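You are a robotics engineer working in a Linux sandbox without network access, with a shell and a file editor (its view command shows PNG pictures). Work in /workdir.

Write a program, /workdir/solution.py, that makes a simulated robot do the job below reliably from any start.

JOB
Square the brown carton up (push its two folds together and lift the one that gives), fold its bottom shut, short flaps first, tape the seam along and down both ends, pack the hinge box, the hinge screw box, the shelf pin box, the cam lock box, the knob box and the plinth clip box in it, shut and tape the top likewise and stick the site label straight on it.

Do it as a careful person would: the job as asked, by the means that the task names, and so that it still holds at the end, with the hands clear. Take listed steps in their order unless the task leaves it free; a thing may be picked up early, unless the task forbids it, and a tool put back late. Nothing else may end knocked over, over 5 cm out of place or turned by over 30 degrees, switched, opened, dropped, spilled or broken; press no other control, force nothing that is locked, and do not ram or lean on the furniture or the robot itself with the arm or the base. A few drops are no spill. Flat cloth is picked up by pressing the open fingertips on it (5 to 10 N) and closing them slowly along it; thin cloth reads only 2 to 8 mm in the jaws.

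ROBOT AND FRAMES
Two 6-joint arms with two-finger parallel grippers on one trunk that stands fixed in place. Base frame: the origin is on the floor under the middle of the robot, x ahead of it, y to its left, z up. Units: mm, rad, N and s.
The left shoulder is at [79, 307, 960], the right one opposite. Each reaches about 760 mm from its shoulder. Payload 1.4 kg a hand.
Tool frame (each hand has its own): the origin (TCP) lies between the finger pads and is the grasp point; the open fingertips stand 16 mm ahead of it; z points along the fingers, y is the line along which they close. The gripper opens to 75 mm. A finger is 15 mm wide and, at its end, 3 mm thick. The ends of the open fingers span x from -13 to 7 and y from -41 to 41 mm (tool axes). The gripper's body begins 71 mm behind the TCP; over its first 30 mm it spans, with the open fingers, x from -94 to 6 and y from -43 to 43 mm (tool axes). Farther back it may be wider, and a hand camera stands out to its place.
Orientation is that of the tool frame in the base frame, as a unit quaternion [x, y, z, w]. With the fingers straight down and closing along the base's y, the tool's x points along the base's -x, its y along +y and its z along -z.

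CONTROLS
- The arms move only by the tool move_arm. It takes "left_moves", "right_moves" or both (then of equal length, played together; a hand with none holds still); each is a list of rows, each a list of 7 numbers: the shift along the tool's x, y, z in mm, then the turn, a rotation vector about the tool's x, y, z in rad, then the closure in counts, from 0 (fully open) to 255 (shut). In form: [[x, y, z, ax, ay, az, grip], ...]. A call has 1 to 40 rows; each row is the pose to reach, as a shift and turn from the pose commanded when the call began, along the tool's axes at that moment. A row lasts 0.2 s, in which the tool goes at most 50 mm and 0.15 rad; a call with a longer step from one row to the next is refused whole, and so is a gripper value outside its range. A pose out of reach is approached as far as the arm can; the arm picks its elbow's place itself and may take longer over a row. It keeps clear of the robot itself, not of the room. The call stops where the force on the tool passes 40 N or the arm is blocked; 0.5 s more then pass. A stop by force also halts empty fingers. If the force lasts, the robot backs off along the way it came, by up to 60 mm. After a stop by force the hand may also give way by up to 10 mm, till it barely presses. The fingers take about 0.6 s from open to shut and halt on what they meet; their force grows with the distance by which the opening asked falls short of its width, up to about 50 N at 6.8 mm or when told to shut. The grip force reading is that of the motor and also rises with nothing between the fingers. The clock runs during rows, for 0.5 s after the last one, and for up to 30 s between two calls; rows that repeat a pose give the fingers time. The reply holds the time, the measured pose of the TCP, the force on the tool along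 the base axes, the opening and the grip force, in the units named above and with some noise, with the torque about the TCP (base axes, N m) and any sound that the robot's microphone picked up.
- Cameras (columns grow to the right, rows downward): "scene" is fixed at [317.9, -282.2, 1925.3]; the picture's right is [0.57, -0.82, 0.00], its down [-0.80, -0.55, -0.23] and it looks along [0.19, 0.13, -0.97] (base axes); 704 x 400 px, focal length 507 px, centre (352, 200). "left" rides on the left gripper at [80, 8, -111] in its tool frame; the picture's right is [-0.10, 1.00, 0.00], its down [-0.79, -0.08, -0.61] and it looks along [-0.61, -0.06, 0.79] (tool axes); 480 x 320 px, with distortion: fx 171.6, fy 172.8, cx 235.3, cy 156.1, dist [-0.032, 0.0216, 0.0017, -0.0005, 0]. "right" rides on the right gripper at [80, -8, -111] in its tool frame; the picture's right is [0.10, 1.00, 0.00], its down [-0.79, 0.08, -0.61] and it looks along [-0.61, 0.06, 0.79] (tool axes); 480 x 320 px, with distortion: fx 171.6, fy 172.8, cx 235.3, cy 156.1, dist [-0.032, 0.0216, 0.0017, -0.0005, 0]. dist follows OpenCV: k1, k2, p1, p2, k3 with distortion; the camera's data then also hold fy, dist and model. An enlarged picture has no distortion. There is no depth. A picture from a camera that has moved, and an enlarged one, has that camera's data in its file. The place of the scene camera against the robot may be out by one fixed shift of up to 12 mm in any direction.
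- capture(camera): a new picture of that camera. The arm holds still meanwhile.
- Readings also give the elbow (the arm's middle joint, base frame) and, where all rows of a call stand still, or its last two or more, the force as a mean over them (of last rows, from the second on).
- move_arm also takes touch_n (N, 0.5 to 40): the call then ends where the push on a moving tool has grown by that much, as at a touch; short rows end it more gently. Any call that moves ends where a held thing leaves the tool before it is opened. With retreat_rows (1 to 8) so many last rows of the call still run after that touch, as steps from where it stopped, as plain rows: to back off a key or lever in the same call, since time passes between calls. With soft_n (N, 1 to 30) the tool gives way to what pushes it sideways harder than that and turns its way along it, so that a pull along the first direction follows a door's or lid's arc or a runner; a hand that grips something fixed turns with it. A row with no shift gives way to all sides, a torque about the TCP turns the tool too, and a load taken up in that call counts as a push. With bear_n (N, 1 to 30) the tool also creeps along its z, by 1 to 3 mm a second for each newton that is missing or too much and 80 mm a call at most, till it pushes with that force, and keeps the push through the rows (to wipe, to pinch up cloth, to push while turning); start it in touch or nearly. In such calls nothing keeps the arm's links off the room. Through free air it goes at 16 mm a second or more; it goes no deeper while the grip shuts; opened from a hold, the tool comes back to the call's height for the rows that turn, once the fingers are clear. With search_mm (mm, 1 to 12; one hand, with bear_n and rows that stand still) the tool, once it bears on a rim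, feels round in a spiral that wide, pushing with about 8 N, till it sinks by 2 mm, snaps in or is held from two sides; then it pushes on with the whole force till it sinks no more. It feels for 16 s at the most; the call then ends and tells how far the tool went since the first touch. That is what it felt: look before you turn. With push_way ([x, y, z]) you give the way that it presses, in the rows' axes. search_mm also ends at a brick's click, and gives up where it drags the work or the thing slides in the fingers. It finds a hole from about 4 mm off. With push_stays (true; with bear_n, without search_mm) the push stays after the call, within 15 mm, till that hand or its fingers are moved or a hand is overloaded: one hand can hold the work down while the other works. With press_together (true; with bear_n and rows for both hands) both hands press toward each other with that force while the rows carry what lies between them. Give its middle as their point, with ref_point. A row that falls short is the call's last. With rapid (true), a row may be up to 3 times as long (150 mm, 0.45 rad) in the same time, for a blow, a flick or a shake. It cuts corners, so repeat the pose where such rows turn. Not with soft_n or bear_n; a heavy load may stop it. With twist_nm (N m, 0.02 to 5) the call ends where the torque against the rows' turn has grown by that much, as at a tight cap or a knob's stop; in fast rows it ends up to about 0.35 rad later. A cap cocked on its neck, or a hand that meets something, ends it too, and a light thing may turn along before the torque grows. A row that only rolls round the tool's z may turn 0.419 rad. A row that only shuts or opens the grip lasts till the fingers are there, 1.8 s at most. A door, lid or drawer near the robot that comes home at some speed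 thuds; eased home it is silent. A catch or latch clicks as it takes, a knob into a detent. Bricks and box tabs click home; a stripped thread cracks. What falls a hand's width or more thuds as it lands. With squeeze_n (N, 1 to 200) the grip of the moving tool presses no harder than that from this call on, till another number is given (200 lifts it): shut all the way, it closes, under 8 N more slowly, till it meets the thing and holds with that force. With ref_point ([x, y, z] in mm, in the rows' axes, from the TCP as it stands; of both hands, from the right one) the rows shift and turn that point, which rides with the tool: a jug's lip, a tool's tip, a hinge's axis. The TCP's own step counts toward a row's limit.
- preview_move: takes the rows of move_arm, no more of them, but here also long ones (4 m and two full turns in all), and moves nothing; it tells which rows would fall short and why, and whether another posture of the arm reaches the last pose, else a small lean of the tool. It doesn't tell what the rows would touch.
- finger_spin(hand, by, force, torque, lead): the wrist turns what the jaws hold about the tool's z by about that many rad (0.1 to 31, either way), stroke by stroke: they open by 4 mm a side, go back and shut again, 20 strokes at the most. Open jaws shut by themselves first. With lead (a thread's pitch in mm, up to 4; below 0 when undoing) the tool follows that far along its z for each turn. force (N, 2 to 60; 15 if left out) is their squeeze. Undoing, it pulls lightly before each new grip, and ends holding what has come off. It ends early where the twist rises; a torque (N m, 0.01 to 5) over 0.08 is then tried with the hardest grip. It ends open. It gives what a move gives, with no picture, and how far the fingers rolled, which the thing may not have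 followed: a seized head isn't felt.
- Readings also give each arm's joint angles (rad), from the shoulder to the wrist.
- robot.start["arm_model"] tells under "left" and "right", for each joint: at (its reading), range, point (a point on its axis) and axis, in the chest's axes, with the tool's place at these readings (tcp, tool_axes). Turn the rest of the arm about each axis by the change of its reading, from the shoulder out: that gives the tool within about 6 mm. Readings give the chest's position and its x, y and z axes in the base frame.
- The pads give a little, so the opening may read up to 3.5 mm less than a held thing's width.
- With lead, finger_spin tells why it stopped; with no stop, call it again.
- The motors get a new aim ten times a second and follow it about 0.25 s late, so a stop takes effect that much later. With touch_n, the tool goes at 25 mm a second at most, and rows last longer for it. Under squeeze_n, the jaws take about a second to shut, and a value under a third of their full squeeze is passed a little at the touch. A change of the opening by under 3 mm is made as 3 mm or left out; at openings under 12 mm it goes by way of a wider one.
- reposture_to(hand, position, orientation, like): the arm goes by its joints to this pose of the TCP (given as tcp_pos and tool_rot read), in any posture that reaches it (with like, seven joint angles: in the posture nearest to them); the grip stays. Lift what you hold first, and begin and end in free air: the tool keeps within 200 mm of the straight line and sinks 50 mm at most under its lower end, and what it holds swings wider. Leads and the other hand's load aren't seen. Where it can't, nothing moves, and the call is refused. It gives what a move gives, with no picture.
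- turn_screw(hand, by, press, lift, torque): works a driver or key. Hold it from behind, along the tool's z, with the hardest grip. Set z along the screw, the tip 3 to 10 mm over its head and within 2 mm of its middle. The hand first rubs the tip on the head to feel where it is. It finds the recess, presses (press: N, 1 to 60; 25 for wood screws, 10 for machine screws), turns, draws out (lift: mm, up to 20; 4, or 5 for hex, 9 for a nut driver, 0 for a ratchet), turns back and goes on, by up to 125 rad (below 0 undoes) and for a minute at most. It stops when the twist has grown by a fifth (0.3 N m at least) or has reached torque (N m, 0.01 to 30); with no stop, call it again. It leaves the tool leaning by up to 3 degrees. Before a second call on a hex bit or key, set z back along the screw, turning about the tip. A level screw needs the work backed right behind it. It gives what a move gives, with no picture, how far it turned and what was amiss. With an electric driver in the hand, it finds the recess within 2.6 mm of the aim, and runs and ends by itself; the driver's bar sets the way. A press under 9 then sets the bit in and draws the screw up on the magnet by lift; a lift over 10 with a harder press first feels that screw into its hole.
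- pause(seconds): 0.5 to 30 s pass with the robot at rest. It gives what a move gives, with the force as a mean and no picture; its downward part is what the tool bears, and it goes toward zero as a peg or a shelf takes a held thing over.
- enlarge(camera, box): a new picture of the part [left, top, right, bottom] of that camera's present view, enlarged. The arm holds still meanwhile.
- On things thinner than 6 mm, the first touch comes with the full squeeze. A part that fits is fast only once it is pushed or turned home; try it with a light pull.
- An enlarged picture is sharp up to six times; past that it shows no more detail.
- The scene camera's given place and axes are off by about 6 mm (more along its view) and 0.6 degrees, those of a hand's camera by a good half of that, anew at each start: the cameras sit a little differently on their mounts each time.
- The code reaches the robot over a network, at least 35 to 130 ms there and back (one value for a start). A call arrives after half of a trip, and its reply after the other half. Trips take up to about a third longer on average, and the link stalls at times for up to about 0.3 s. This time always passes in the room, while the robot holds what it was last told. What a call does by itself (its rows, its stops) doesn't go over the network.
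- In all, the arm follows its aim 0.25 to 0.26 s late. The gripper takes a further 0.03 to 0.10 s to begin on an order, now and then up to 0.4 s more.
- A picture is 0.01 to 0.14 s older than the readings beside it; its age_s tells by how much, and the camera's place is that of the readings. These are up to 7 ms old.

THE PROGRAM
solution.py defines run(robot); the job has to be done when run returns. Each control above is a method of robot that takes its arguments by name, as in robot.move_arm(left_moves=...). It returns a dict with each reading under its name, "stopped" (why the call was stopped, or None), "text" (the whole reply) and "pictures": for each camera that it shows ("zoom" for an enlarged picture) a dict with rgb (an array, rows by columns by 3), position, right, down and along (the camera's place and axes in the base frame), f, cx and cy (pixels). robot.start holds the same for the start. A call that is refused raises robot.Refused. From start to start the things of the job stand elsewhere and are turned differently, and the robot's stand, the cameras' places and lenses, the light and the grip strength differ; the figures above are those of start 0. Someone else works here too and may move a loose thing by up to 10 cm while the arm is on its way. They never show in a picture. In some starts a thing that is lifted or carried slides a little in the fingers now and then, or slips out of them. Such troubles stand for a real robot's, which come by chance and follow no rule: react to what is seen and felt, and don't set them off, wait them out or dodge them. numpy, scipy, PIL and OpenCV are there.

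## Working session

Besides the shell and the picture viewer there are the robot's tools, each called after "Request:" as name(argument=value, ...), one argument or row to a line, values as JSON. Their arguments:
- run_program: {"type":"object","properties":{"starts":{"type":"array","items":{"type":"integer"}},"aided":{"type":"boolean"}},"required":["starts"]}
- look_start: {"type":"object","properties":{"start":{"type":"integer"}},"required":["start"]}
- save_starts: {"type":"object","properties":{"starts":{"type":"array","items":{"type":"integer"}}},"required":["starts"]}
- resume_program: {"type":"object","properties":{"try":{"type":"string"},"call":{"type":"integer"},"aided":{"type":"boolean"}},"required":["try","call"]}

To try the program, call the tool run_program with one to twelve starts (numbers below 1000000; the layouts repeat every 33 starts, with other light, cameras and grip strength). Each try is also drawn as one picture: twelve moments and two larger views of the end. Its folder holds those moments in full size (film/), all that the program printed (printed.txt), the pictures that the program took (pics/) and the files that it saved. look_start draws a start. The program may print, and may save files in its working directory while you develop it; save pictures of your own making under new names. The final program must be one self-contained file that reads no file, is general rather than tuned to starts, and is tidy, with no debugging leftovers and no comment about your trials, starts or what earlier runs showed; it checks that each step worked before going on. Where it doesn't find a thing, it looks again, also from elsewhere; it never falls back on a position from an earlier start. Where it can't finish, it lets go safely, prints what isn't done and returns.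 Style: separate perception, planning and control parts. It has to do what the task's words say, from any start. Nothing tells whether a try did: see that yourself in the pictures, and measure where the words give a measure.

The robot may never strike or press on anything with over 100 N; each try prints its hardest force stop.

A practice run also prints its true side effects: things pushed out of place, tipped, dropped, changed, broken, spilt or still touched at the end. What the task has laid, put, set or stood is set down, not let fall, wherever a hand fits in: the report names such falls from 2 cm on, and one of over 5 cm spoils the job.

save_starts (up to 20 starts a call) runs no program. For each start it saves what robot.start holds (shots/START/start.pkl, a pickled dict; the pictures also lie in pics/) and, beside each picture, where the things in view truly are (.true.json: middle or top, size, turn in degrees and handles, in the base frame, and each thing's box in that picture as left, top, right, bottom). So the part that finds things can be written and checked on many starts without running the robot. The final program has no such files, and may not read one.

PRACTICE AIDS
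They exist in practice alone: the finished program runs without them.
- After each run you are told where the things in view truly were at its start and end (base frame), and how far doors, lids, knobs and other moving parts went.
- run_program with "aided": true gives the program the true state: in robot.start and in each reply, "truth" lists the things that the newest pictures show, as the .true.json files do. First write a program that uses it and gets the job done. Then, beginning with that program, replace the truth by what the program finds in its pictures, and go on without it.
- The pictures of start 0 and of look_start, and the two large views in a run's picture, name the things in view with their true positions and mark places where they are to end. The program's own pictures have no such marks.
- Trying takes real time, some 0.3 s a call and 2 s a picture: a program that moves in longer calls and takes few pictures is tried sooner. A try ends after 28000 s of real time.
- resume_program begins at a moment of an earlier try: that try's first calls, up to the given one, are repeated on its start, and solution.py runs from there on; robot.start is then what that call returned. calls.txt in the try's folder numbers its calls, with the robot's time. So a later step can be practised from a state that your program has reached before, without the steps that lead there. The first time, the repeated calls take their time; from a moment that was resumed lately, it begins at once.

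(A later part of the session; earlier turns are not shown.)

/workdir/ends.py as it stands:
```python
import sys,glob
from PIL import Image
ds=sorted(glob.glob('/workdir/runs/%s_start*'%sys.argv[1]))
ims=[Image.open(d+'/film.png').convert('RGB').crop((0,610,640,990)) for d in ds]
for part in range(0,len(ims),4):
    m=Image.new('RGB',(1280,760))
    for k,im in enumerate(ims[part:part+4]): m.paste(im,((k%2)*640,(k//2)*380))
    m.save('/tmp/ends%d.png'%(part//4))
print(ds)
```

View /tmp/ends0.png

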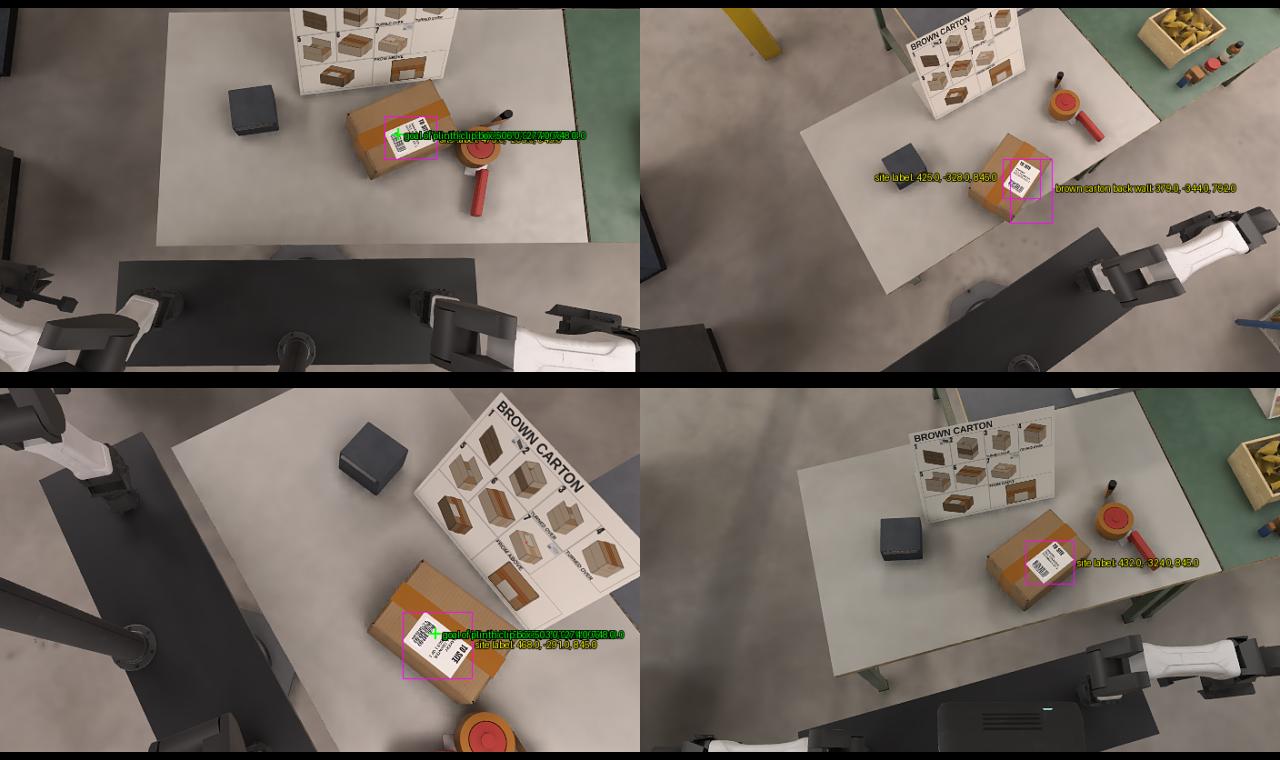

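View /tmp/ends1.png

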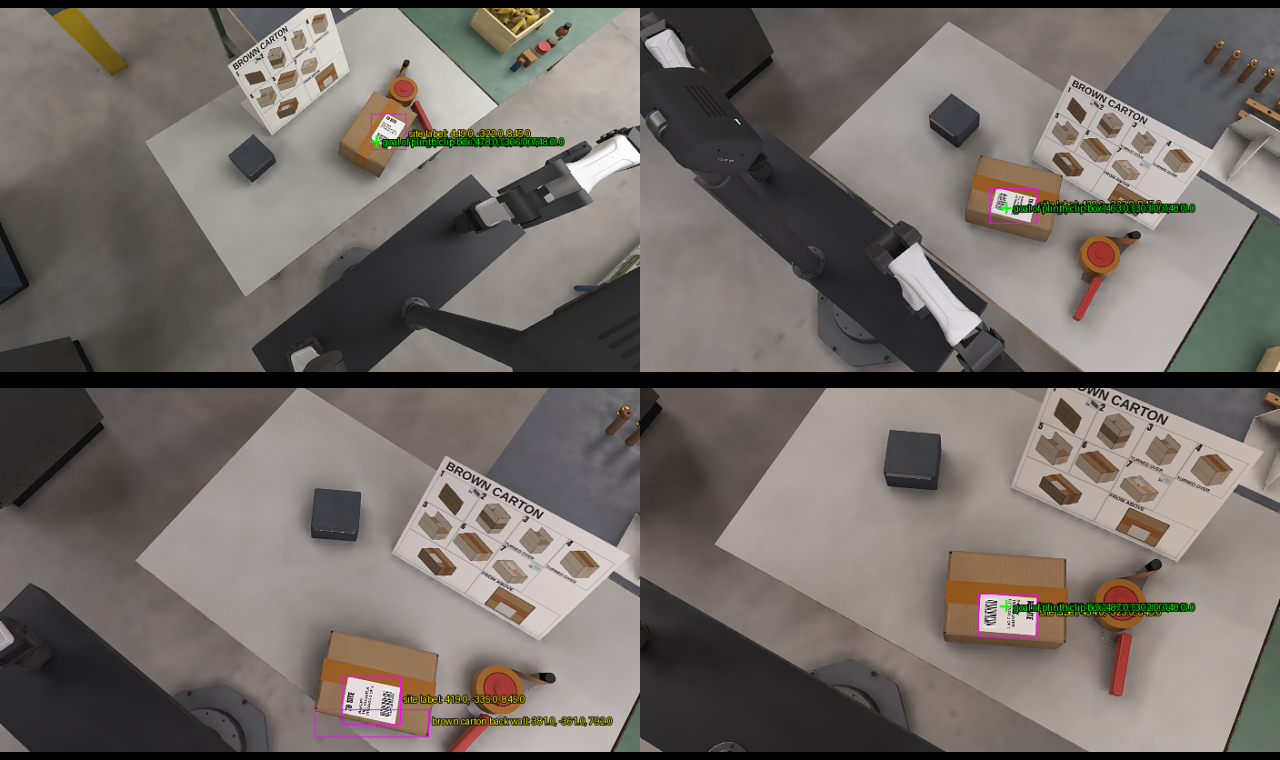

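Request:
run_program(
  starts=[86,87,88,89,90,91,92,93],
)

```text
start 86: the program ran to its end; ended at 1004 s after 593 calls; force stops 0; side effects: none; picture: runs/115_start86/film.png
truly, at the start (base frame, mm): hinge box middle [386.0, 227.0, 758.0], turned -98.0 degrees; brown carton inside top [492.0, -140.0, 828.0], turned -103.0 degrees; hinge screw box middle [390.0, 141.0, 756.0], turned -104.0 degrees; shelf pin box middle [401.0, 41.0, 754.0], turned -81.0 degrees; cam lock box middle [555.0, 269.0, 757.0], turned -76.0 degrees; knob box middle [511.0, 143.0, 759.0], turned -107.0 degrees; plinth clip box middle [525.0, 29.0, 757.0], turned -92.0 degrees; site label middle [629.0, 104.0, 815.0], turned -66.0 degrees; brown carton front bottom flap middle [444.0, -129.0, 742.0], turned to 0.0 degrees (shut 90.0, open 0.0); brown carton left bottom flap middle [455.0, -96.0, 749.0], turned to 0.0 degrees (shut 90.0, open 0.0); brown carton back bottom flap middle [406.0, -295.0, 752.0], turned to 0.0 degrees (shut 90.0, open 0.0); brown carton right bottom flap middle [403.0, -330.0, 745.0], turned to -0.0 degrees (shut 90.0, open 0.0); brown carton left wall middle [543.0, -115.0, 749.0], turned to 2.0 degrees (shut 90.0, open 0.0); brown carton back wall middle [498.0, -315.0, 752.0], turned to 178.0 degrees (shut 90.0, open 0.0); label feeder middle [653.0, 114.0, 777.0], turned -66.0 degrees; brown carton left top flap middle [631.0, -135.0, 749.0], turned to 0.0 degrees (shut 90.0, open 0.0)
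truly, at the end (base frame, mm): brown carton middle [559.0, -308.0, 792.0], turned -68.0 degrees; hinge box middle [481.0, -416.0, 765.0], turned -159.0 degrees; brown carton inside top [479.0, -340.0, 748.0], turned -68.0 degrees; hinge screw box middle [544.0, -396.0, 763.0], turned -156.0 degrees; shelf pin box middle [451.0, -346.0, 757.0], turned -158.0 degrees; knob box middle [455.0, -353.0, 797.0], turned -161.0 degrees; plinth clip box middle [511.0, -345.0, 798.0], turned -155.0 degrees; site label middle [446.0, -358.0, 845.0], turned -158.0 degrees
truly, parts that move: brown carton front bottom flap turns from 90 (shut) to 0 (open) degrees: 0 at the start, -1.5 to 90.3 on the way, 90 at the end; brown carton left bottom flap turns from 90 (shut) to 0 (open) degrees: 0 at the start, 0 to 156.9 on the way, 89.7 at the end; brown carton back bottom flap turns from 90 (shut) to 0 (open) degrees: 0 at the start, -1.5 to 90.3 on the way, 90 at the end; brown carton right bottom flap turns from 90 (shut) to 0 (open) degrees: -0 at the start, -0 to 166.6 on the way, 89.7 at the end; brown carton left wall turns from 90 (shut) to 0 (open) degrees: 2 at the start, 2 to 135 on the way, 90.5 at the end; brown carton back wall turns from 90 (shut) to 0 (open) degrees: 178 at the start, 45 to 178 on the way, 89.5 at the end; brown carton left top flap turns from 90 (shut) to 0 (open) degrees: 0 at the start, -1.5 to 150.6 on the way, 89.9 at the end; brown carton front top flap turns from 90 (shut) to 0 (open) degrees: 0 at the start, -1.7 to 90.3 on the way, 90.2 at the end
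Trying again, since the hinge screw box is not where it was.
The carton is packed, taped and labelled.

start 87: the program ran to its end; ended at 957 s after 598 calls; force stops 0; side effects: none; picture: runs/115_start87/film.png
truly, at the start (base frame, mm): brown carton middle [495.0, -220.0, 742.0], turned -90.0 degrees; hinge box middle [382.0, 120.0, 758.0], turned -88.0 degrees; brown carton inside top [450.0, -220.0, 828.0], turned -90.0 degrees; hinge screw box middle [349.0, 50.0, 756.0], turned 98.0 degrees; shelf pin box middle [365.0, 194.0, 754.0], turned 104.0 degrees; cam lock box middle [580.0, 141.0, 757.0], turned 11.0 degrees; knob box middle [484.0, 156.0, 759.0], turned 102.0 degrees; plinth clip box middle [487.0, 46.0, 757.0], turned 69.0 degrees; site label middle [615.0, 25.0, 815.0], turned -90.0 degrees; brown carton left bottom flap middle [405.0, -185.0, 749.0], turned to 0.0 degrees (shut 90.0, open 0.0); brown carton front bottom flap middle [401.0, -220.0, 742.0], turned to 0.0 degrees (shut 90.0, open 0.0); brown carton left wall middle [495.0, -185.0, 749.0], turned to 2.0 degrees (shut 90.0, open 0.0); brown carton back bottom flap middle [401.0, -390.0, 752.0], turned to 0.0 degrees (shut 90.0, open 0.0); brown carton back wall middle [495.0, -390.0, 752.0], turned to 178.0 degrees (shut 90.0, open 0.0); brown carton left top flap middle [585.0, -185.0, 749.0], turned to 0.0 degrees (shut 90.0, open 0.0); brown carton front top flap middle [589.0, -220.0, 742.0], turned to 0.0 degrees (shut 90.0, open 0.0)
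truly, at the end (base frame, mm): brown carton middle [544.0, -266.0, 792.0], turned -66.0 degrees; hinge box middle [462.0, -373.0, 765.0], turned -156.0 degrees; brown carton inside top [465.0, -302.0, 748.0], turned -66.0 degrees; hinge screw box middle [525.0, -355.0, 763.0], turned 22.0 degrees; shelf pin box middle [435.0, -305.0, 759.0], turned 26.0 degrees; cam lock box middle [491.0, -288.0, 762.0], turned 26.0 degrees; knob box middle [440.0, -315.0, 799.0], turned 22.0 degrees; plinth clip box middle [494.0, -305.0, 797.0], turned 27.0 degrees; site label middle [432.0, -323.0, 845.0], turned -156.0 degrees
truly, parts that move: brown carton left bottom flap turns from 90 (shut) to 0 (open) degrees: 0 at the start, 0 to 154.2 on the way, 89.7 at the end; brown carton front bottom flap turns from 90 (shut) to 0 (open) degrees: 0 at the start, -2 to 90.3 on the way, 90 at the end; brown carton left wall turns from 90 (shut) to 0 (open) degrees: 2 at the start, 2 to 135 on the way, 90.5 at the end; brown carton back bottom flap turns from 90 (shut) to 0 (open) degrees: 0 at the start, -3.5 to 90.3 on the way, 90 at the end; brown carton back wall turns from 90 (shut) to 0 (open) degrees: 178 at the start, 45 to 178 on the way, 89.5 at the end; brown carton left top flap turns from 90 (shut) to 0 (open) degrees: 0 at the start, -1.5 to 152.9 on the way, 90 at the end; brown carton front top flap turns from 90 (shut) to 0 (open) degrees: 0 at the start, -2.6 to 90.3 on the way, 90.2 at the end; brown carton back top flap turns from 90 (shut) to 0 (open) degrees: 0 at the start, -0.9 to 90.3 on the way, 90.2 at the end
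Trying again, since the hinge screw box is not where it was.
Trying again, since stopped in row 6 (right hand): the held thing left the tool; the commanded pose is now the measured one.
The carton is packed, taped and labelled.

start 88: the program ran to its end; ended at 969 s after 584 calls; force stops 0; side effects: none; picture: runs/115_start88/film.png
truly, at the start (base frame, mm): hinge box middle [341.0, 190.0, 758.0], turned -101.0 degrees; brown carton inside top [400.0, -220.0, 828.0], turned -90.0 degrees; hinge screw box middle [332.0, 41.0, 756.0], turned -92.0 degrees; shelf pin box middle [332.0, -38.0, 754.0], turned -89.0 degrees; cam lock box middle [442.0, 120.0, 757.0], turned -88.0 degrees; knob box middle [447.0, 22.0, 759.0], turned -115.0 degrees; plinth clip box middle [476.0, 203.0, 757.0], turned -145.0 degrees; site label middle [565.0, 25.0, 815.0], turned -90.0 degrees; brown carton front bottom flap middle [351.0, -220.0, 742.0], turned to 0.0 degrees (shut 90.0, open 0.0); brown carton left bottom flap middle [355.0, -185.0, 749.0], turned to 0.0 degrees (shut 90.0, open 0.0); brown carton left wall middle [445.0, -185.0, 749.0], turned to 2.0 degrees (shut 90.0, open 0.0); brown carton back bottom flap middle [351.0, -390.0, 752.0], turned to 0.0 degrees (shut 90.0, open 0.0); brown carton back wall middle [445.0, -390.0, 752.0], turned to 178.0 degrees (shut 90.0, open 0.0); brown carton left top flap middle [535.0, -185.0, 749.0], turned to 0.0 degrees (shut 90.0, open 0.0); brown carton front top flap middle [539.0, -220.0, 742.0], turned to 0.0 degrees (shut 90.0, open 0.0); brown carton back top flap middle [539.0, -390.0, 752.0], turned to 0.0 degrees (shut 90.0, open 0.0)
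truly, at the end (base frame, mm): hinge box middle [500.0, -380.0, 765.0], turned -158.0 degrees; brown carton inside top [499.0, -306.0, 748.0], turned -66.0 degrees; hinge screw box middle [564.0, -362.0, 763.0], turned -158.0 degrees; shelf pin box middle [470.0, -312.0, 759.0], turned -154.0 degrees; cam lock box middle [526.0, -293.0, 762.0], turned -154.0 degrees; knob box middle [477.0, -321.0, 799.0], turned 22.0 degrees; plinth clip box middle [531.0, -310.0, 797.0], turned -154.0 degrees; site label middle [466.0, -327.0, 845.0], turned -156.0 degrees
truly, parts that move: brown carton front bottom flap turns from 90 (shut) to 0 (open) degrees: 0 at the start, -1.5 to 90.3 on the way, 90 at the end; brown carton left bottom flap turns from 90 (shut) to 0 (open) degrees: 0 at the start, 0 to 163.4 on the way, 89.7 at the end; brown carton left wall turns from 90 (shut) to 0 (open) degrees: 2 at the start, 2 to 135 on the way, 90 at the end; brown carton back bottom flap turns from 90 (shut) to 0 (open) degrees: 0 at the start, -4.6 to 90.3 on the way, 90 at the end; brown carton back wall turns from 90 (shut) to 0 (open) degrees: 178 at the start, 45 to 178 on the way, 90 at the end; brown carton left top flap turns from 90 (shut) to 0 (open) degrees: 0 at the start, -1.5 to 160.4 on the way, 89.9 at the end; brown carton front top flap turns from 90 (shut) to 0 (open) degrees: 0 at the start, -1.9 to 90.3 on the way, 90.2 at the end; brown carton back top flap turns from 90 (shut) to 0 (open) degrees: 0 at the start, -0.5 to 90.3 on the way, 90.2 at the end
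The carton is packed, taped and labelled.

start 89: the program ran to its end; ended at 1018 s after 600 calls; force stops 0; side effects: none; picture: runs/115_start89/film.png
truly, at the start (base frame, mm): brown carton middle [545.0, -170.0, 742.0], turned -90.0 degrees; hinge box middle [432.0, 170.0, 758.0], turned -88.0 degrees; brown carton inside top [500.0, -170.0, 828.0], turned -90.0 degrees; hinge screw box middle [432.0, 91.0, 756.0], turned -92.0 degrees; shelf pin box middle [502.0, 250.0, 754.0], turned -74.0 degrees; cam lock box middle [542.0, 170.0, 757.0], turned -88.0 degrees; knob box middle [577.0, 16.0, 759.0], turned -168.0 degrees; plinth clip box middle [374.0, 7.0, 757.0], turned 178.0 degrees; site label middle [665.0, 75.0, 815.0], turned -90.0 degrees; brown carton front bottom flap middle [451.0, -170.0, 742.0], turned to 0.0 degrees (shut 90.0, open 0.0); brown carton left bottom flap middle [455.0, -135.0, 749.0], turned to 0.0 degrees (shut 90.0, open 0.0); brown carton back bottom flap middle [451.0, -340.0, 752.0], turned to 0.0 degrees (shut 90.0, open 0.0); brown carton left wall middle [545.0, -135.0, 749.0], turned to 2.0 degrees (shut 90.0, open 0.0); brown carton back wall middle [545.0, -340.0, 752.0], turned to 178.0 degrees (shut 90.0, open 0.0); brown carton left top flap middle [635.0, -135.0, 749.0], turned to 0.0 degrees (shut 90.0, open 0.0); brown carton front top flap middle [639.0, -170.0, 742.0], turned to 0.0 degrees (shut 90.0, open 0.0)
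truly, at the end (base frame, mm): brown carton middle [563.0, -249.0, 792.0], turned -66.0 degrees; hinge box middle [483.0, -361.0, 765.0], turned -156.0 degrees; hinge screw box middle [545.0, -341.0, 763.0], turned -155.0 degrees; shelf pin box middle [453.0, -288.0, 759.0], turned 25.0 degrees; cam lock box middle [509.0, -272.0, 762.0], turned -155.0 degrees; knob box middle [514.0, -287.0, 799.0], turned -155.0 degrees; plinth clip box middle [460.0, -305.0, 797.0], turned 24.0 degrees; site label middle [452.0, -304.0, 845.0], turned -156.0 degrees
truly, parts that move: brown carton front bottom flap turns from 90 (shut) to 0 (open) degrees: 0 at the start, -1.7 to 90.4 on the way, 90 at the end; brown carton left bottom flap turns from 90 (shut) to 0 (open) degrees: 0 at the start, 0 to 152.6 on the way, 89.7 at the end; brown carton back bottom flap turns from 90 (shut) to 0 (open) degrees: 0 at the start, -4.2 to 90.4 on the way, 90 at the end; brown carton left wall turns from 90 (shut) to 0 (open) degrees: 2 at the start, 2 to 135 on the way, 89.4 at the end; brown carton back wall turns from 90 (shut) to 0 (open) degrees: 178 at the start, 45 to 178 on the way, 90.6 at the end; brown carton left top flap turns from 90 (shut) to 0 (open) degrees: 0 at the start, -1.5 to 162.5 on the way, 89.9 at the end; brown carton front top flap turns from 90 (shut) to 0 (open) degrees: 0 at the start, -1.9 to 90.3 on the way, 90.2 at the end; brown carton right bottom flap turns from 90 (shut) to 0 (open) degrees: -0 at the start, -0.2 to 111.6 on the way, 89.7 at the end
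Trying again, since the carton did not open.
The carton is packed, taped and labelled.

start 90: the program ran to its end; ended at 988 s after 570 calls; force stops 0; side effects: none; picture: runs/115_start90/film.png
truly, at the start (base frame, mm): hinge box middle [296.0, 201.0, 758.0], turned -3.0 degrees; brown carton inside top [415.0, -102.0, 828.0], turned -112.0 degrees; hinge screw box middle [258.0, 329.0, 756.0], turned 64.0 degrees; shelf pin box middle [297.0, 63.0, 754.0], turned -98.0 degrees; cam lock box middle [496.0, 270.0, 757.0], turned 22.0 degrees; knob box middle [465.0, 128.0, 759.0], turned 158.0 degrees; plinth clip box middle [387.0, 295.0, 757.0], turned 118.0 degrees; site label middle [567.0, 130.0, 815.0], turned -108.0 degrees; brown carton left bottom flap middle [386.0, -52.0, 749.0], turned to 0.0 degrees (shut 90.0, open 0.0); brown carton front bottom flap middle [369.0, -83.0, 742.0], turned to 0.0 degrees (shut 90.0, open 0.0); brown carton left wall middle [469.0, -87.0, 749.0], turned to 2.0 degrees (shut 90.0, open 0.0); brown carton back bottom flap middle [305.0, -241.0, 752.0], turned to 0.0 degrees (shut 90.0, open 0.0); brown carton back wall middle [391.0, -276.0, 752.0], turned to 178.0 degrees (shut 90.0, open 0.0); brown carton left top flap middle [552.0, -121.0, 749.0], turned to 0.0 degrees (shut 90.0, open 0.0); brown carton front top flap middle [543.0, -155.0, 742.0], turned to 0.0 degrees (shut 90.0, open 0.0); brown carton back top flap middle [478.0, -312.0, 752.0], turned to 0.0 degrees (shut 90.0, open 0.0)
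truly, at the end (base frame, mm): hinge box middle [466.0, -400.0, 765.0], turned -160.0 degrees; hinge screw box middle [531.0, -387.0, 763.0], turned 21.0 degrees; shelf pin box middle [440.0, -329.0, 759.0], turned 24.0 degrees; cam lock box middle [497.0, -314.0, 762.0], turned 22.0 degrees; knob box middle [446.0, -341.0, 799.0], turned -160.0 degrees; plinth clip box middle [501.0, -332.0, 797.0], turned 23.0 degrees; site label middle [438.0, -342.0, 845.0], turned -158.0 degrees; brown carton back wall middle [389.0, -355.0, 792.0], turned to 89.5 degrees (shut 90.0, open 0.0)
truly, parts that move: brown carton left bottom flap turns from 90 (shut) to 0 (open) degrees: 0 at the start, 0 to 155.3 on the way, 89.7 at the end; brown carton front bottom flap turns from 90 (shut) to 0 (open) degrees: 0 at the start, -1.4 to 90.3 on the way, 90 at the end; brown carton left wall turns from 90 (shut) to 0 (open) degrees: 2 at the start, 2 to 135 on the way, 90.5 at the end; brown carton back bottom flap turns from 90 (shut) to 0 (open) degrees: 0 at the start, -3.9 to 90.3 on the way, 90 at the end; brown carton back wall turns from 90 (shut) to 0 (open) degrees: 178 at the start, 45 to 178 on the way, 89.5 at the end; brown carton left top flap turns from 90 (shut) to 0 (open) degrees: 0 at the start, -1.5 to 158.2 on the way, 89.9 at the end; brown carton front top flap turns from 90 (shut) to 0 (open) degrees: 0 at the start, -1.9 to 90.3 on the way, 90.2 at the end; brown carton back top flap turns from 90 (shut) to 0 (open) degrees: 0 at the start, -0.4 to 90.3 on the way, 90.2 at the end
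The carton is packed, taped and labelled.

start 91: the program ran to its end; ended at 1002 s after 627 calls; force stops 0; side effects: none; picture: runs/115_start91/film.png
truly, at the start (base frame, mm): brown carton middle [494.0, -270.0, 742.0], turned -64.0 degrees; hinge box middle [511.0, 165.0, 758.0], turned -2.0 degrees; brown carton inside top [454.0, -289.0, 828.0], turned -64.0 degrees; hinge screw box middle [430.0, 43.0, 756.0], turned -86.0 degrees; shelf pin box middle [422.0, -82.0, 754.0], turned -172.0 degrees; cam lock box middle [696.0, 132.0, 757.0], turned -70.0 degrees; knob box middle [533.0, 63.0, 759.0], turned -69.0 degrees; plinth clip box middle [562.0, -29.0, 757.0], turned -83.0 degrees; site label middle [677.0, -7.0, 815.0], turned -117.0 degrees; brown carton left bottom flap middle [398.0, -278.0, 749.0], turned to 0.0 degrees (shut 90.0, open 0.0); brown carton front bottom flap middle [410.0, -311.0, 742.0], turned to 0.0 degrees (shut 90.0, open 0.0); brown carton left wall middle [479.0, -238.0, 749.0], turned to 2.0 degrees (shut 90.0, open 0.0); brown carton left top flap middle [560.0, -199.0, 749.0], turned to 0.0 degrees (shut 90.0, open 0.0); brown carton back bottom flap middle [485.0, -464.0, 752.0], turned to 0.0 degrees (shut 90.0, open 0.0); brown carton front top flap middle [579.0, -229.0, 742.0], turned to 0.0 degrees (shut 90.0, open 0.0); brown carton back wall middle [569.0, -422.0, 752.0], turned to 178.0 degrees (shut 90.0, open 0.0)
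truly, at the end (base frame, mm): brown carton middle [544.0, -265.0, 792.0], turned -65.0 degrees; hinge box middle [468.0, -379.0, 765.0], turned -155.0 degrees; hinge screw box middle [528.0, -356.0, 763.0], turned -153.0 degrees; shelf pin box middle [437.0, -311.0, 757.0], turned -154.0 degrees; knob box middle [438.0, -320.0, 797.0], turned -155.0 degrees; plinth clip box middle [496.0, -309.0, 797.0], turned -154.0 degrees; site label middle [432.0, -323.0, 845.0], turned -155.0 degrees
truly, parts that move: brown carton left bottom flap turns from 90 (shut) to 0 (open) degrees: 0 at the start, 0 to 152 on the way, 89.7 at the end; brown carton front bottom flap turns from 90 (shut) to 0 (open) degrees: 0 at the start, -1.5 to 90.3 on the way, 90 at the end; brown carton left wall turns from 90 (shut) to 0 (open) degrees: 2 at the start, 2 to 135 on the way, 89.5 at the end; brown carton left top flap turns from 90 (shut) to 0 (open) degrees: 0 at the start, -1.5 to 162 on the way, 89.9 at the end; brown carton back bottom flap turns from 90 (shut) to 0 (open) degrees: 0 at the start, -4.5 to 90.3 on the way, 90 at the end; brown carton front top flap turns from 90 (shut) to 0 (open) degrees: 0 at the start, -2.6 to 90.3 on the way, 90.2 at the end; brown carton back wall turns from 90 (shut) to 0 (open) degrees: 178 at the start, 45 to 178 on the way, 90.5 at the end; brown carton back top flap turns from 90 (shut) to 0 (open) degrees: 0 at the start, -0.6 to 90.3 on the way, 90.2 at the end
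Trying again, since the hinge screw box is not where it was.
The carton is packed, taped and labelled.

start 92: the program ran to its end; ended at 976 s after 598 calls; force stops 0; side effects: none; picture: runs/115_start92/film.png
truly, at the start (base frame, mm): hinge box middle [365.0, 301.0, 758.0], turned 24.0 degrees; brown carton inside top [443.0, -123.0, 828.0], turned -87.0 degrees; hinge screw box middle [362.0, 57.0, 756.0], turned -61.0 degrees; shelf pin box middle [480.0, 316.0, 754.0], turned 172.0 degrees; cam lock box middle [469.0, 68.0, 757.0], turned -58.0 degrees; knob box middle [388.0, 168.0, 759.0], turned -79.0 degrees; plinth clip box middle [632.0, 281.0, 757.0], turned -151.0 degrees; site label middle [644.0, 118.0, 815.0], turned -85.0 degrees; brown carton left bottom flap middle [396.0, -90.0, 749.0], turned to 0.0 degrees (shut 90.0, open 0.0); brown carton front bottom flap middle [394.0, -126.0, 742.0], turned to 0.0 degrees (shut 90.0, open 0.0); brown carton back bottom flap middle [403.0, -295.0, 752.0], turned to 0.0 degrees (shut 90.0, open 0.0); brown carton left wall middle [486.0, -85.0, 749.0], turned to 2.0 degrees (shut 90.0, open 0.0); brown carton back wall middle [497.0, -290.0, 752.0], turned to 178.0 degrees (shut 90.0, open 0.0); brown carton left top flap middle [576.0, -80.0, 749.0], turned to 0.0 degrees (shut 90.0, open 0.0); brown carton front top flap middle [581.0, -115.0, 742.0], turned to 0.0 degrees (shut 90.0, open 0.0); brown carton back top flap middle [591.0, -285.0, 752.0], turned to 0.0 degrees (shut 90.0, open 0.0)
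truly, at the end (base frame, mm): hinge box middle [455.0, -364.0, 765.0], turned 23.0 degrees; brown carton inside top [456.0, -290.0, 748.0], turned -67.0 degrees; hinge screw box middle [518.0, -346.0, 763.0], turned -157.0 degrees; shelf pin box middle [428.0, -295.0, 759.0], turned 25.0 degrees; cam lock box middle [483.0, -277.0, 762.0], turned -156.0 degrees; knob box middle [431.0, -307.0, 799.0], turned -157.0 degrees; site label middle [423.0, -310.0, 845.0], turned -157.0 degrees; brown carton back wall middle [376.0, -325.0, 792.0], turned to 90.5 degrees (shut 90.0, open 0.0)
truly, parts that move: brown carton left bottom flap turns from 90 (shut) to 0 (open) degrees: 0 at the start, 0 to 154.4 on the way, 89.7 at the end; brown carton front bottom flap turns from 90 (shut) to 0 (open) degrees: 0 at the start, -1.5 to 90.3 on the way, 90 at the end; brown carton back bottom flap turns from 90 (shut) to 0 (open) degrees: 0 at the start, -4.6 to 90.3 on the way, 90 at the end; brown carton left wall turns from 90 (shut) to 0 (open) degrees: 2 at the start, 2 to 135 on the way, 89.5 at the end; brown carton back wall turns from 90 (shut) to 0 (open) degrees: 178 at the start, 45 to 178 on the way, 90.5 at the end; brown carton left top flap turns from 90 (shut) to 0 (open) degrees: 0 at the start, -1.5 to 165.5 on the way, 90 at the end; brown carton front top flap turns from 90 (shut) to 0 (open) degrees: 0 at the start, -2 to 90.3 on the way, 90.2 at the end; brown carton back top flap turns from 90 (shut) to 0 (open) degrees: 0 at the start, -1 to 90.3 on the way, 90.2 at the end
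The carton is packed, taped and labelled.

start 93: the program ran to its end; ended at 949 s after 577 calls; force stops 0; side effects: none; picture: runs/115_start93/film.png
truly, at the start (base frame, mm): brown carton middle [484.0, -246.0, 742.0], turned -92.0 degrees; hinge box middle [363.0, 156.0, 758.0], turned 136.0 degrees; brown carton inside top [439.0, -245.0, 828.0], turned -92.0 degrees; hinge screw box middle [365.0, 52.0, 756.0], turned 8.0 degrees; shelf pin box middle [486.0, 68.0, 754.0], turned 34.0 degrees; cam lock box middle [478.0, 202.0, 757.0], turned -32.0 degrees; knob box middle [535.0, -37.0, 759.0], turned -118.0 degrees; plinth clip box middle [409.0, -49.0, 757.0], turned 133.0 degrees; site label middle [668.0, 18.0, 815.0], turned -112.0 degrees; brown carton left bottom flap middle [395.0, -208.0, 749.0], turned to 0.0 degrees (shut 90.0, open 0.0); brown carton front bottom flap middle [390.0, -243.0, 742.0], turned to 0.0 degrees (shut 90.0, open 0.0); brown carton left wall middle [485.0, -211.0, 749.0], turned to 2.0 degrees (shut 90.0, open 0.0); brown carton back bottom flap middle [383.0, -412.0, 752.0], turned to 0.0 degrees (shut 90.0, open 0.0); brown carton back wall middle [477.0, -416.0, 752.0], turned to 178.0 degrees (shut 90.0, open 0.0); brown carton left top flap middle [575.0, -215.0, 749.0], turned to 0.0 degrees (shut 90.0, open 0.0); brown carton front top flap middle [577.0, -250.0, 742.0], turned to 0.0 degrees (shut 90.0, open 0.0)
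truly, at the end (base frame, mm): brown carton middle [558.0, -279.0, 792.0], turned -66.0 degrees; hinge box middle [479.0, -388.0, 765.0], turned 24.0 degrees; hinge screw box middle [543.0, -369.0, 763.0], turned -154.0 degrees; shelf pin box middle [455.0, -321.0, 757.0], turned 25.0 degrees; cam lock box middle [508.0, -300.0, 762.0], turned -155.0 degrees; knob box middle [454.0, -329.0, 797.0], turned -157.0 degrees; plinth clip box middle [511.0, -318.0, 797.0], turned 25.0 degrees; site label middle [445.0, -333.0, 845.0], turned -156.0 degrees
truly, parts that move: brown carton left bottom flap turns from 90 (shut) to 0 (open) degrees: 0 at the start, 0 to 160.3 on the way, 89.7 at the end; brown carton front bottom flap turns from 90 (shut) to 0 (open) degrees: 0 at the start, -1.6 to 90.3 on the way, 90 at the end; brown carton left wall turns from 90 (shut) to 0 (open) degrees: 2 at the start, 2 to 135 on the way, 89.4 at the end; brown carton back bottom flap turns from 90 (shut) to 0 (open) degrees: 0 at the start, -4.6 to 90.3 on the way, 90 at the end; brown carton back wall turns from 90 (shut) to 0 (open) degrees: 178 at the start, 45 to 178 on the way, 90.6 at the end; brown carton left top flap turns from 90 (shut) to 0 (open) degrees: 0 at the start, -1.4 to 162.7 on the way, 90 at the end; brown carton front top flap turns from 90 (shut) to 0 (open) degrees: 0 at the start, -1.8 to 90.3 on the way, 90.2 at the end; brown carton back top flap turns from 90 (shut) to 0 (open) degrees: 0 at the start, -0.7 to 90.3 on the way, 90.2 at the end
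Trying again, since stopped in row 6 (left hand): the held thing left the tool; the commanded pose is now the measured one.
Trying again, since stopped in row 6 (right hand): the held thing left the tool; the commanded pose is now the measured one.
The carton is packed, taped and labelled.
```

```bash
cd /workdir; python3 ends.py 115
```

```text
['/workdir/runs/115_start86', '/workdir/runs/115_start87', '/workdir/runs/115_start88', '/workdir/runs/115_start89', '/workdir/runs/115_start90', '/workdir/runs/115_start91', '/workdir/runs/115_start92', '/workdir/runs/115_start93']
```

View /tmp/ends0.png

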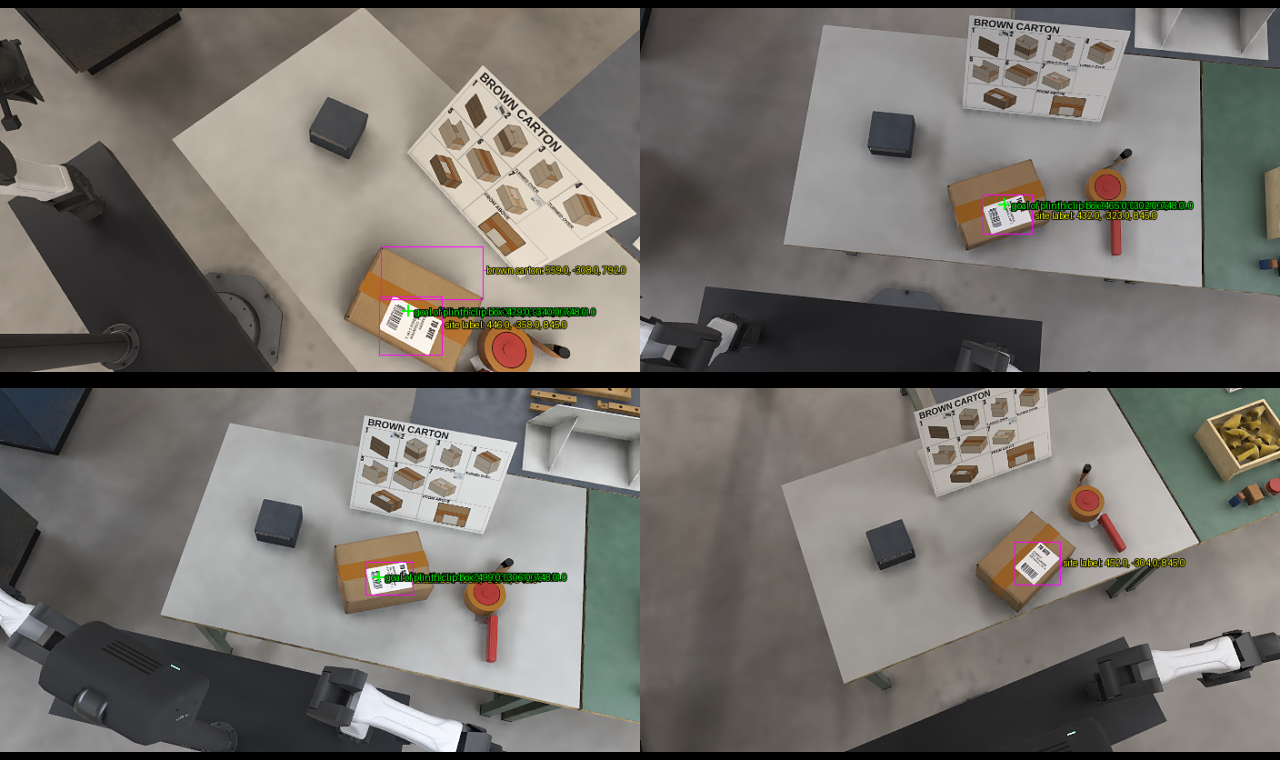

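View /tmp/ends1.png

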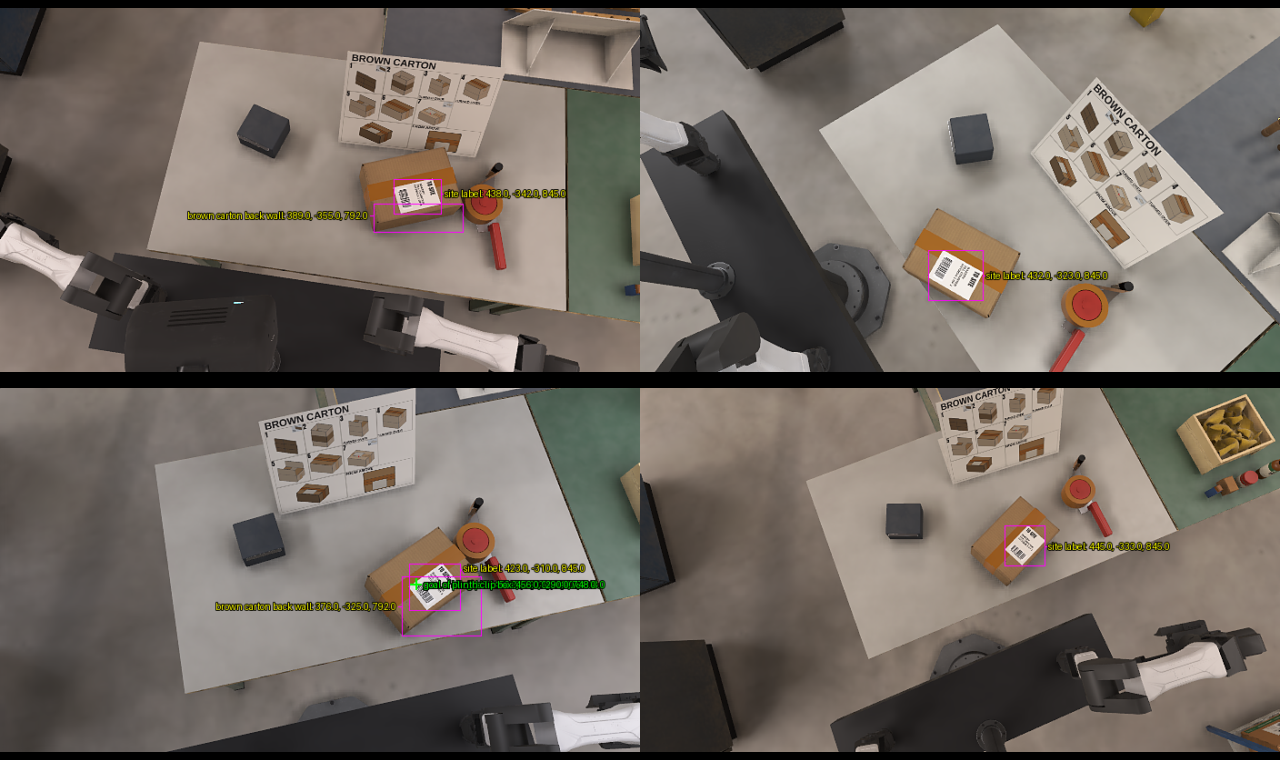

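```bash
cd /workdir; ls runs/115_start93/pics | grep png | wc -l; ls runs/115_start93/pics | grep png | tr '\n' ' '; echo; grep -n "class Taper" -A175 dev/p_skills.py | head -260
```

```text
212
000_left.png 000_right.png 000_scene.png 006_zoom.png 007_zoom.png 008_zoom.png 009_zoom.png 014_zoom.png 018_zoom.png 023_zoom.png 027_zoom.png 030_zoom.png 034_zoom.png 037_zoom.png 041_zoom.png 046_zoom.png 049_zoom.png 053_zoom.png 057_zoom.png 060_zoom.png 065_zoom.png 069_zoom.png 073_zoom.png 081_zoom.png 082_zoom.png 083_zoom.png 084_zoom.png 102_zoom.png 103_zoom.png 104_zoom.png 106_zoom.png 108_zoom.png 109_zoom.png 110_zoom.png 117_zoom.png 118_zoom.png 119_zoom.png 122_zoom.png 123_zoom.png 131_zoom.png 132_zoom.png 135_zoom.png 136_zoom.png 137_zoom.png 151_zoom.png 152_zoom.png 153_zoom.png 157_zoom.png 158_zoom.png 159_zoom.png 163_zoom.png 164_zoom.png 165_zoom.png 169_zoom.png 170_zoom.png 171_zoom.png 179_zoom.png 180_zoom.png 181_zoom.png 185_zoom.png 186_zoom.png 192_zoom.png 193_zoom.png 194_zoom.png 199_zoom.png 200_zoom.png 201_zoom.png 202_zoom.png 203_zoom.png 204_zoom.png 210_zoom.png 211_zoom.png 212_zoom.png 215_zoom.png 221_zoom.png 222_zoom.png 223_zoom.png 232_zoom.png 249_zoom.png 264_zoom.png 265_zoom.png 270_zoom.png 271_zoom.png 272_zoom.png 273_zoom.png 278_zoom.png 281_zoom.png 282_zoom.png 283_zoom.png 284_zoom.png 291_zoom.png 292_zoom.png 293_zoom.png 296_zoom.png 297_zoom.png 298_zoom.png 304_zoom.png 305_zoom.png 312_zoom.png 313_zoom.png 314_zoom.png 320_zoom.png 321_zoom.png 326_zoom.png 327_zoom.png 335_zoom.png 336_zoom.png 337_zoom.png 340_zoom.png 341_zoom.png 349_zoom.png 350_zoom.png 354_zoom.png 355_zoom.png 356_zoom.png 361_zoom.png 362_zoom.png 363_zoom.png 370_zoom.png 371_zoom.png 378_zoom.png 379_zoom.png 382_zoom.png 383_zoom.png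 384_zoom.png 392_zoom.png 393_zoom.png 394_zoom.png 395_zoom.png 398_zoom.png 399_zoom.png 400_zoom.png 405_zoom.png 406_zoom.png 407_zoom.png 413_zoom.png 414_zoom.png 422_zoom.png 423_zoom.png 426_zoom.png 427_zoom.png 428_zoom.png 433_zoom.png 434_zoom.png 435_zoom.png 441_zoom.png 442_zoom.png 443_zoom.png 448_zoom.png 449_zoom.png 450_zoom.png 456_zoom.png 457_zoom.png 458_zoom.png 469_zoom.png 470_zoom.png 471_zoom.png 474_zoom.png 475_zoom.png 476_zoom.png 481_zoom.png 482_zoom.png 483_zoom.png 488_zoom.png 489_zoom.png 499_zoom.png 500_zoom.png 503_zoom.png 504_zoom.png 505_zoom.png 511_zoom.png 512_zoom.png 513_zoom.png 518_zoom.png 519_zoom.png 520_zoom.png 521_zoom.png 522_zoom.png 523_zoom.png 528_zoom.png 529_zoom.png 530_zoom.png 533_zoom.png 539_zoom.png 540_zoom.png 541_zoom.png 549_zoom.png 565_zoom.png 580_zoom.png 581_zoom.png 584_zoom.png 585_zoom.png 590_zoom.png 591_zoom.png 592_zoom.png 596_zoom.png 597_zoom.png 601_zoom.png 602_zoom.png 603_zoom.png 610_zoom.png 611_zoom.png 612_zoom.png 613_zoom.png 614_zoom.png 615_zoom.png 617_zoom.png 618_zoom.png 619_zoom.png 626_zoom.png 627_zoom.png 628_zoom.png 
406:class Taper(Skill):
407-    """Handles the tape gun."""
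408-
409-    seen_in_hand = None
410-
411-    def lay_gun(self, goal):
412-        carry = self.pick(self.gun, self.planner.carrying_gun(goal), 18).laying()
413-        self.rig.move(80, right=carry.at(18, SHUT))
414-        self.put(self.gun, carry)
415-
416-    def park_gun(self):
417-        for _ in range(3):
418-            if place := self.planner.gun_parking():
419-                self.lay_gun(place)
420-            if not place or self.planner.holding_gun(self.gun.place).ease > 0.3:
421-                break
422-        self.gun.fallen = False
423-
424-    def retrieve_gun(self):
425-        if self.gun.fallen:
426-            self.eyes.find(self.gun)
427-            self.park_gun()
428-
429-    def return_gun(self):
430-        self.retrieve_gun()
431-        self.lay_gun(self.planner.gun_return())
432-        shift, angle = self.gun.place.gap(self.gun.home)
433-        if shift > 43 or angle > 26 * DEG:
434-            raise Trouble("the tape gun does not lie as it was found")
435-
436-    def tape(self):
437-        hold = self.job.persist(self.take_gun, functools.partial(self.eyes.find, self.gun))
438-        stroke, steady = self.start_strip(hold)
439-        stroke = self.lead(stroke, Stroke.FIRST_CORNER, Stroke.FIRST_HALF[0])
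440-        stroke, first_laid = self.roll(stroke, Stroke.FIRST_HALF, -EZ * Stroke.TOP_PUSH)
441-        self.carton.taped |= self.rig.heard.count("rip") >= 3
442-        if not self.carton.taped:
443-            raise Trouble("the tape did not stick to the flaps")
444-        self.rig.move(120, settle=1, left=steady.entry())
445-        stroke, second_laid = self.roll(stroke, Stroke.SECOND_HALF, -EZ * Stroke.TOP_PUSH)
446-        stroke = self.lead(stroke, Stroke.LAST_CORNER, Stroke.SINKING[0])
447-        stroke, end_laid = self.roll(stroke, Stroke.SINKING, -EY * Stroke.WALL_PUSH)
448-        self.rig.move(60, right=[stroke.at(*row) for row in Stroke.CUTTING])
449-        self.carton.sealed = first_laid and second_laid and end_laid
450-        self.rig.move(100, right=[stroke.at(*row) for row in Stroke.LEAVING])
451-        self.rig.move(120, left=[steady.at(0), steady.at(60)])
452-        self.left.busy = False
453-        self.bring(self.gun, hold)
454-        if not self.carton.sealed:
455-            raise Trouble("the strip of tape has a gap")
456-
457-    def take_gun(self):
458-        self.retrieve_gun()
459-        if self.planner.holding_gun(self.gun.place).ease < 0.3:
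460-            self.park_gun()
461-        hold = self.seize(self.gun, self.planner.holding_gun(self.gun.place))
462-        self.seen_in_hand = self.eyes.gun_in_hand(hold.grasp().inv())
463-        self.lift(self.gun, hold, hold.rise)
464-        self.line_up([self.planner.taping(hold.grasp())], self.carton.top().p)
465-        return hold
466-
467-    def present_grasp(self, grasp):
468-        """The grasp, changed by as much as the gun has slid in the fingers since it was last seen."""
469-        before, self.seen_in_hand = self.seen_in_hand, self.eyes.gun_in_hand(self.seen_in_hand)
470-        return grasp @ before @ self.seen_in_hand.inv()
471-
472-    def start_strip(self, hold):
473-        """Tape the right wall; returns the stroke and the way to steady the carton for its second half."""
474-        self.approach(self.carton, self.planner.taping(hold.grasp()))
475-        stroke = self.planner.taping(self.present_grasp(hold.grasp()))
476-        steady = self.planner.steadying(stroke, self.carton)
477-        log('plan', dm(stroke), dm(steady))  # dev
478-        if min(stroke.ease, steady.ease + 0.5) < 0:
479-            raise Trouble("the hands have no room to run the tape")
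480-        self.rig.move(60, right=[stroke.outline()[0], stroke.at(*Stroke.RISING[0])])
481-        stroke, laid = self.roll(stroke, Stroke.RISING, EY * Stroke.WALL_PUSH)
482-        if not laid:
483-            raise Trouble("the tape did not stick")
484-        return stroke, steady
485-
486-    def lead(self, stroke, rows, landing):
487-        """Take the roller round a corner; returns the stroke suited to where the gun and the carton then are."""
488-        self.rig.move(60, settle=1, right=[self.right.at, *(stroke.at(*row) for row in rows)])
489-        stroke = stroke.varied(grasp=self.present_grasp(stroke.grasp))
490-        _, yielded, higher = self.carton.top().inv() @ stroke.frame.p
491-        if abs(yielded) > 8:
492-            self.look_at_carton()
493-            stroke = stroke.varied(frame=self.carton.top().moved(EZ * higher))
494-        self.rig.move(60, right=[stroke.at(*rows[-1]), stroke.at(*landing)])
495-        return stroke
496-
497-    def roll(self, stroke, rows, force):
498-        """Roll along a face, trimming the aim of the soft arm.
499-
500-        Returns the stroke shifted to where the face was felt, and whether tape was heard to run out unbroken.
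501-        """
502-        way, trim = force / np.linalg.norm(force), np.zeros(3)
503-        self.rig.heard.clear()
504-        for row in rows:
505-            self.rig.move(60, right=stroke.at(*row, force, trim))
506-            error = stroke.roller(self.right.at) - (0, *row[:2])
507-            log('   roller', row, 'arms', round(Obstacles(World.STAND[:1], self.left.balls()).gaps(self.right.balls()[:-14]).min()), round(Obstacles(World.STAND[:1], self.left.balls()).gaps(self.right.balls()[-14:]).min()), I(error), 'trim', I(trim), 'push', stroke.frame.R.T @ self.right.push(stroke.grasp.inv() @ Gun.ROLLER))  # dev
508-            if np.abs(error).max() > 24:
509-                raise Trouble("the gun's roller has lost its way")
510-            stroke = stroke.varied(frame=stroke.frame.stepped(way * np.clip(error @ way, -8, 4)))
511-            trim = trim - 0.5 * (error - way * (error @ way))
512-        return stroke, "rip" in self.rig.heard and "snap" not in self.rig.heard
513-
514-
515-class Packer(Skill):
516-    """Puts the boxes into the carton."""
517-
518-    box = tried = tried_at = None
519-
520-    def pack(self):
521-        for _ in range(4 * len(self.world.boxes)):
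522-            if not self.world.loose_boxes():
523-                return
524-            self.job.persist(self.pack_next, self.look_again, 7)
525-        raise Trouble("a box cannot be brought within the right hand's reach")
526-
527-    def look_again(self):
528-        """The box that was being handled may have fallen into the carton, onto its end or against another."""
529-        box = self.box
530-        if box.loose and self.carton.surrounds(box.place.p):
531-            box.loose = False
532-            self.carton.contents += (box,)
533-        elif box.loose:
534-            self.job.persist(functools.partial(self.eyes.find, box), self.topple)
535-            box.failures = () if self.has_moved() else (*box.failures, self.tried)
536-        self.eyes.boxes_moved()
537-
538-    def has_moved(self):
539-        return self.box.place.gap(self.tried_at)[0] > 20
540-
541-    def topple(self):
542-        self.eyes.glimpse(self.box)
543-        sweep = self.planner.sweeping(self.box)
544-        log('plan', dm(sweep), sweep.side, sweep.course, I(self.box.place.p))  # dev
545-        if sweep.ease > 0:
546-            self.line_up([sweep], self.box.place.p)
547-            self.rig.move(60, **{sweep.side: sweep.outline()[1:]})
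548-            self.box.place = self.box.place.moved(50 * vec(cos(sweep.course), sin(sweep.course), 0))
549-
550-    def pack_next(self):
551-        """Stow the next box, or bring it to a place from which it can be stowed."""
552-        if not self.world.loose_boxes():
553-            return
554-        grasp, *laying = self.planner.next_box()
555-        self.box, self.tried, self.tried_at = grasp.box, type(grasp), grasp.box.place
556-        if isinstance(grasp, Nudge):
557-            self.nudge(grasp)
558-        elif laying:
559-            hand, idle = self.rig.hands[grasp.side], self.rig.hands[other(grasp.side)]
560-            self.eyes.give_way(idle, laying[0].frame.p, np.vstack([each.balls(hand.arm) for each in (grasp, *laying)]))
561-            self.pick(grasp.box, grasp, grasp.rise)
562-            self.bring(grasp.box, *laying)
563-        else:
564-            self.stow(self.pick(grasp.box, grasp, grasp.rise))
565-
566-    def nudge(self, plan):
567-        self.slide(self.box, plan)
568-        self.eyes.find(self.box)
569-        if not self.has_moved():
570-            raise Trouble(f"the {self.box.name} did not slide")
571-        self.box.failures = ()
572-
573-    def stow(self, grasp):
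574-        box, opening = grasp.box, grasp.box.width + 6
575-        stow, = self.job.persist(lambda: self.approach(self.carton, self.planner.stowing(grasp)))
576-        self.rig.move(120, right=stow.at(45, SHUT))
577-        self.rig.move(50, settle=1, right=stow.at(-3, SHUT))
578-        st('down', ['right']); log('   off', stow.frame.R.T @ (self.right.at.p - stow.at(0, SHUT).pose.p))  # dev
579-        if not self.right.holds(box) or self.right.at.gap(stow.at(0, SHUT).pose)[0] > 16:
580-            self.rig.move(120, right=[stow.at(45, SHUT), stow.above(SHUT)])
581-            raise Trouble(f"the {box.name} did not get down to its place in the carton")
```

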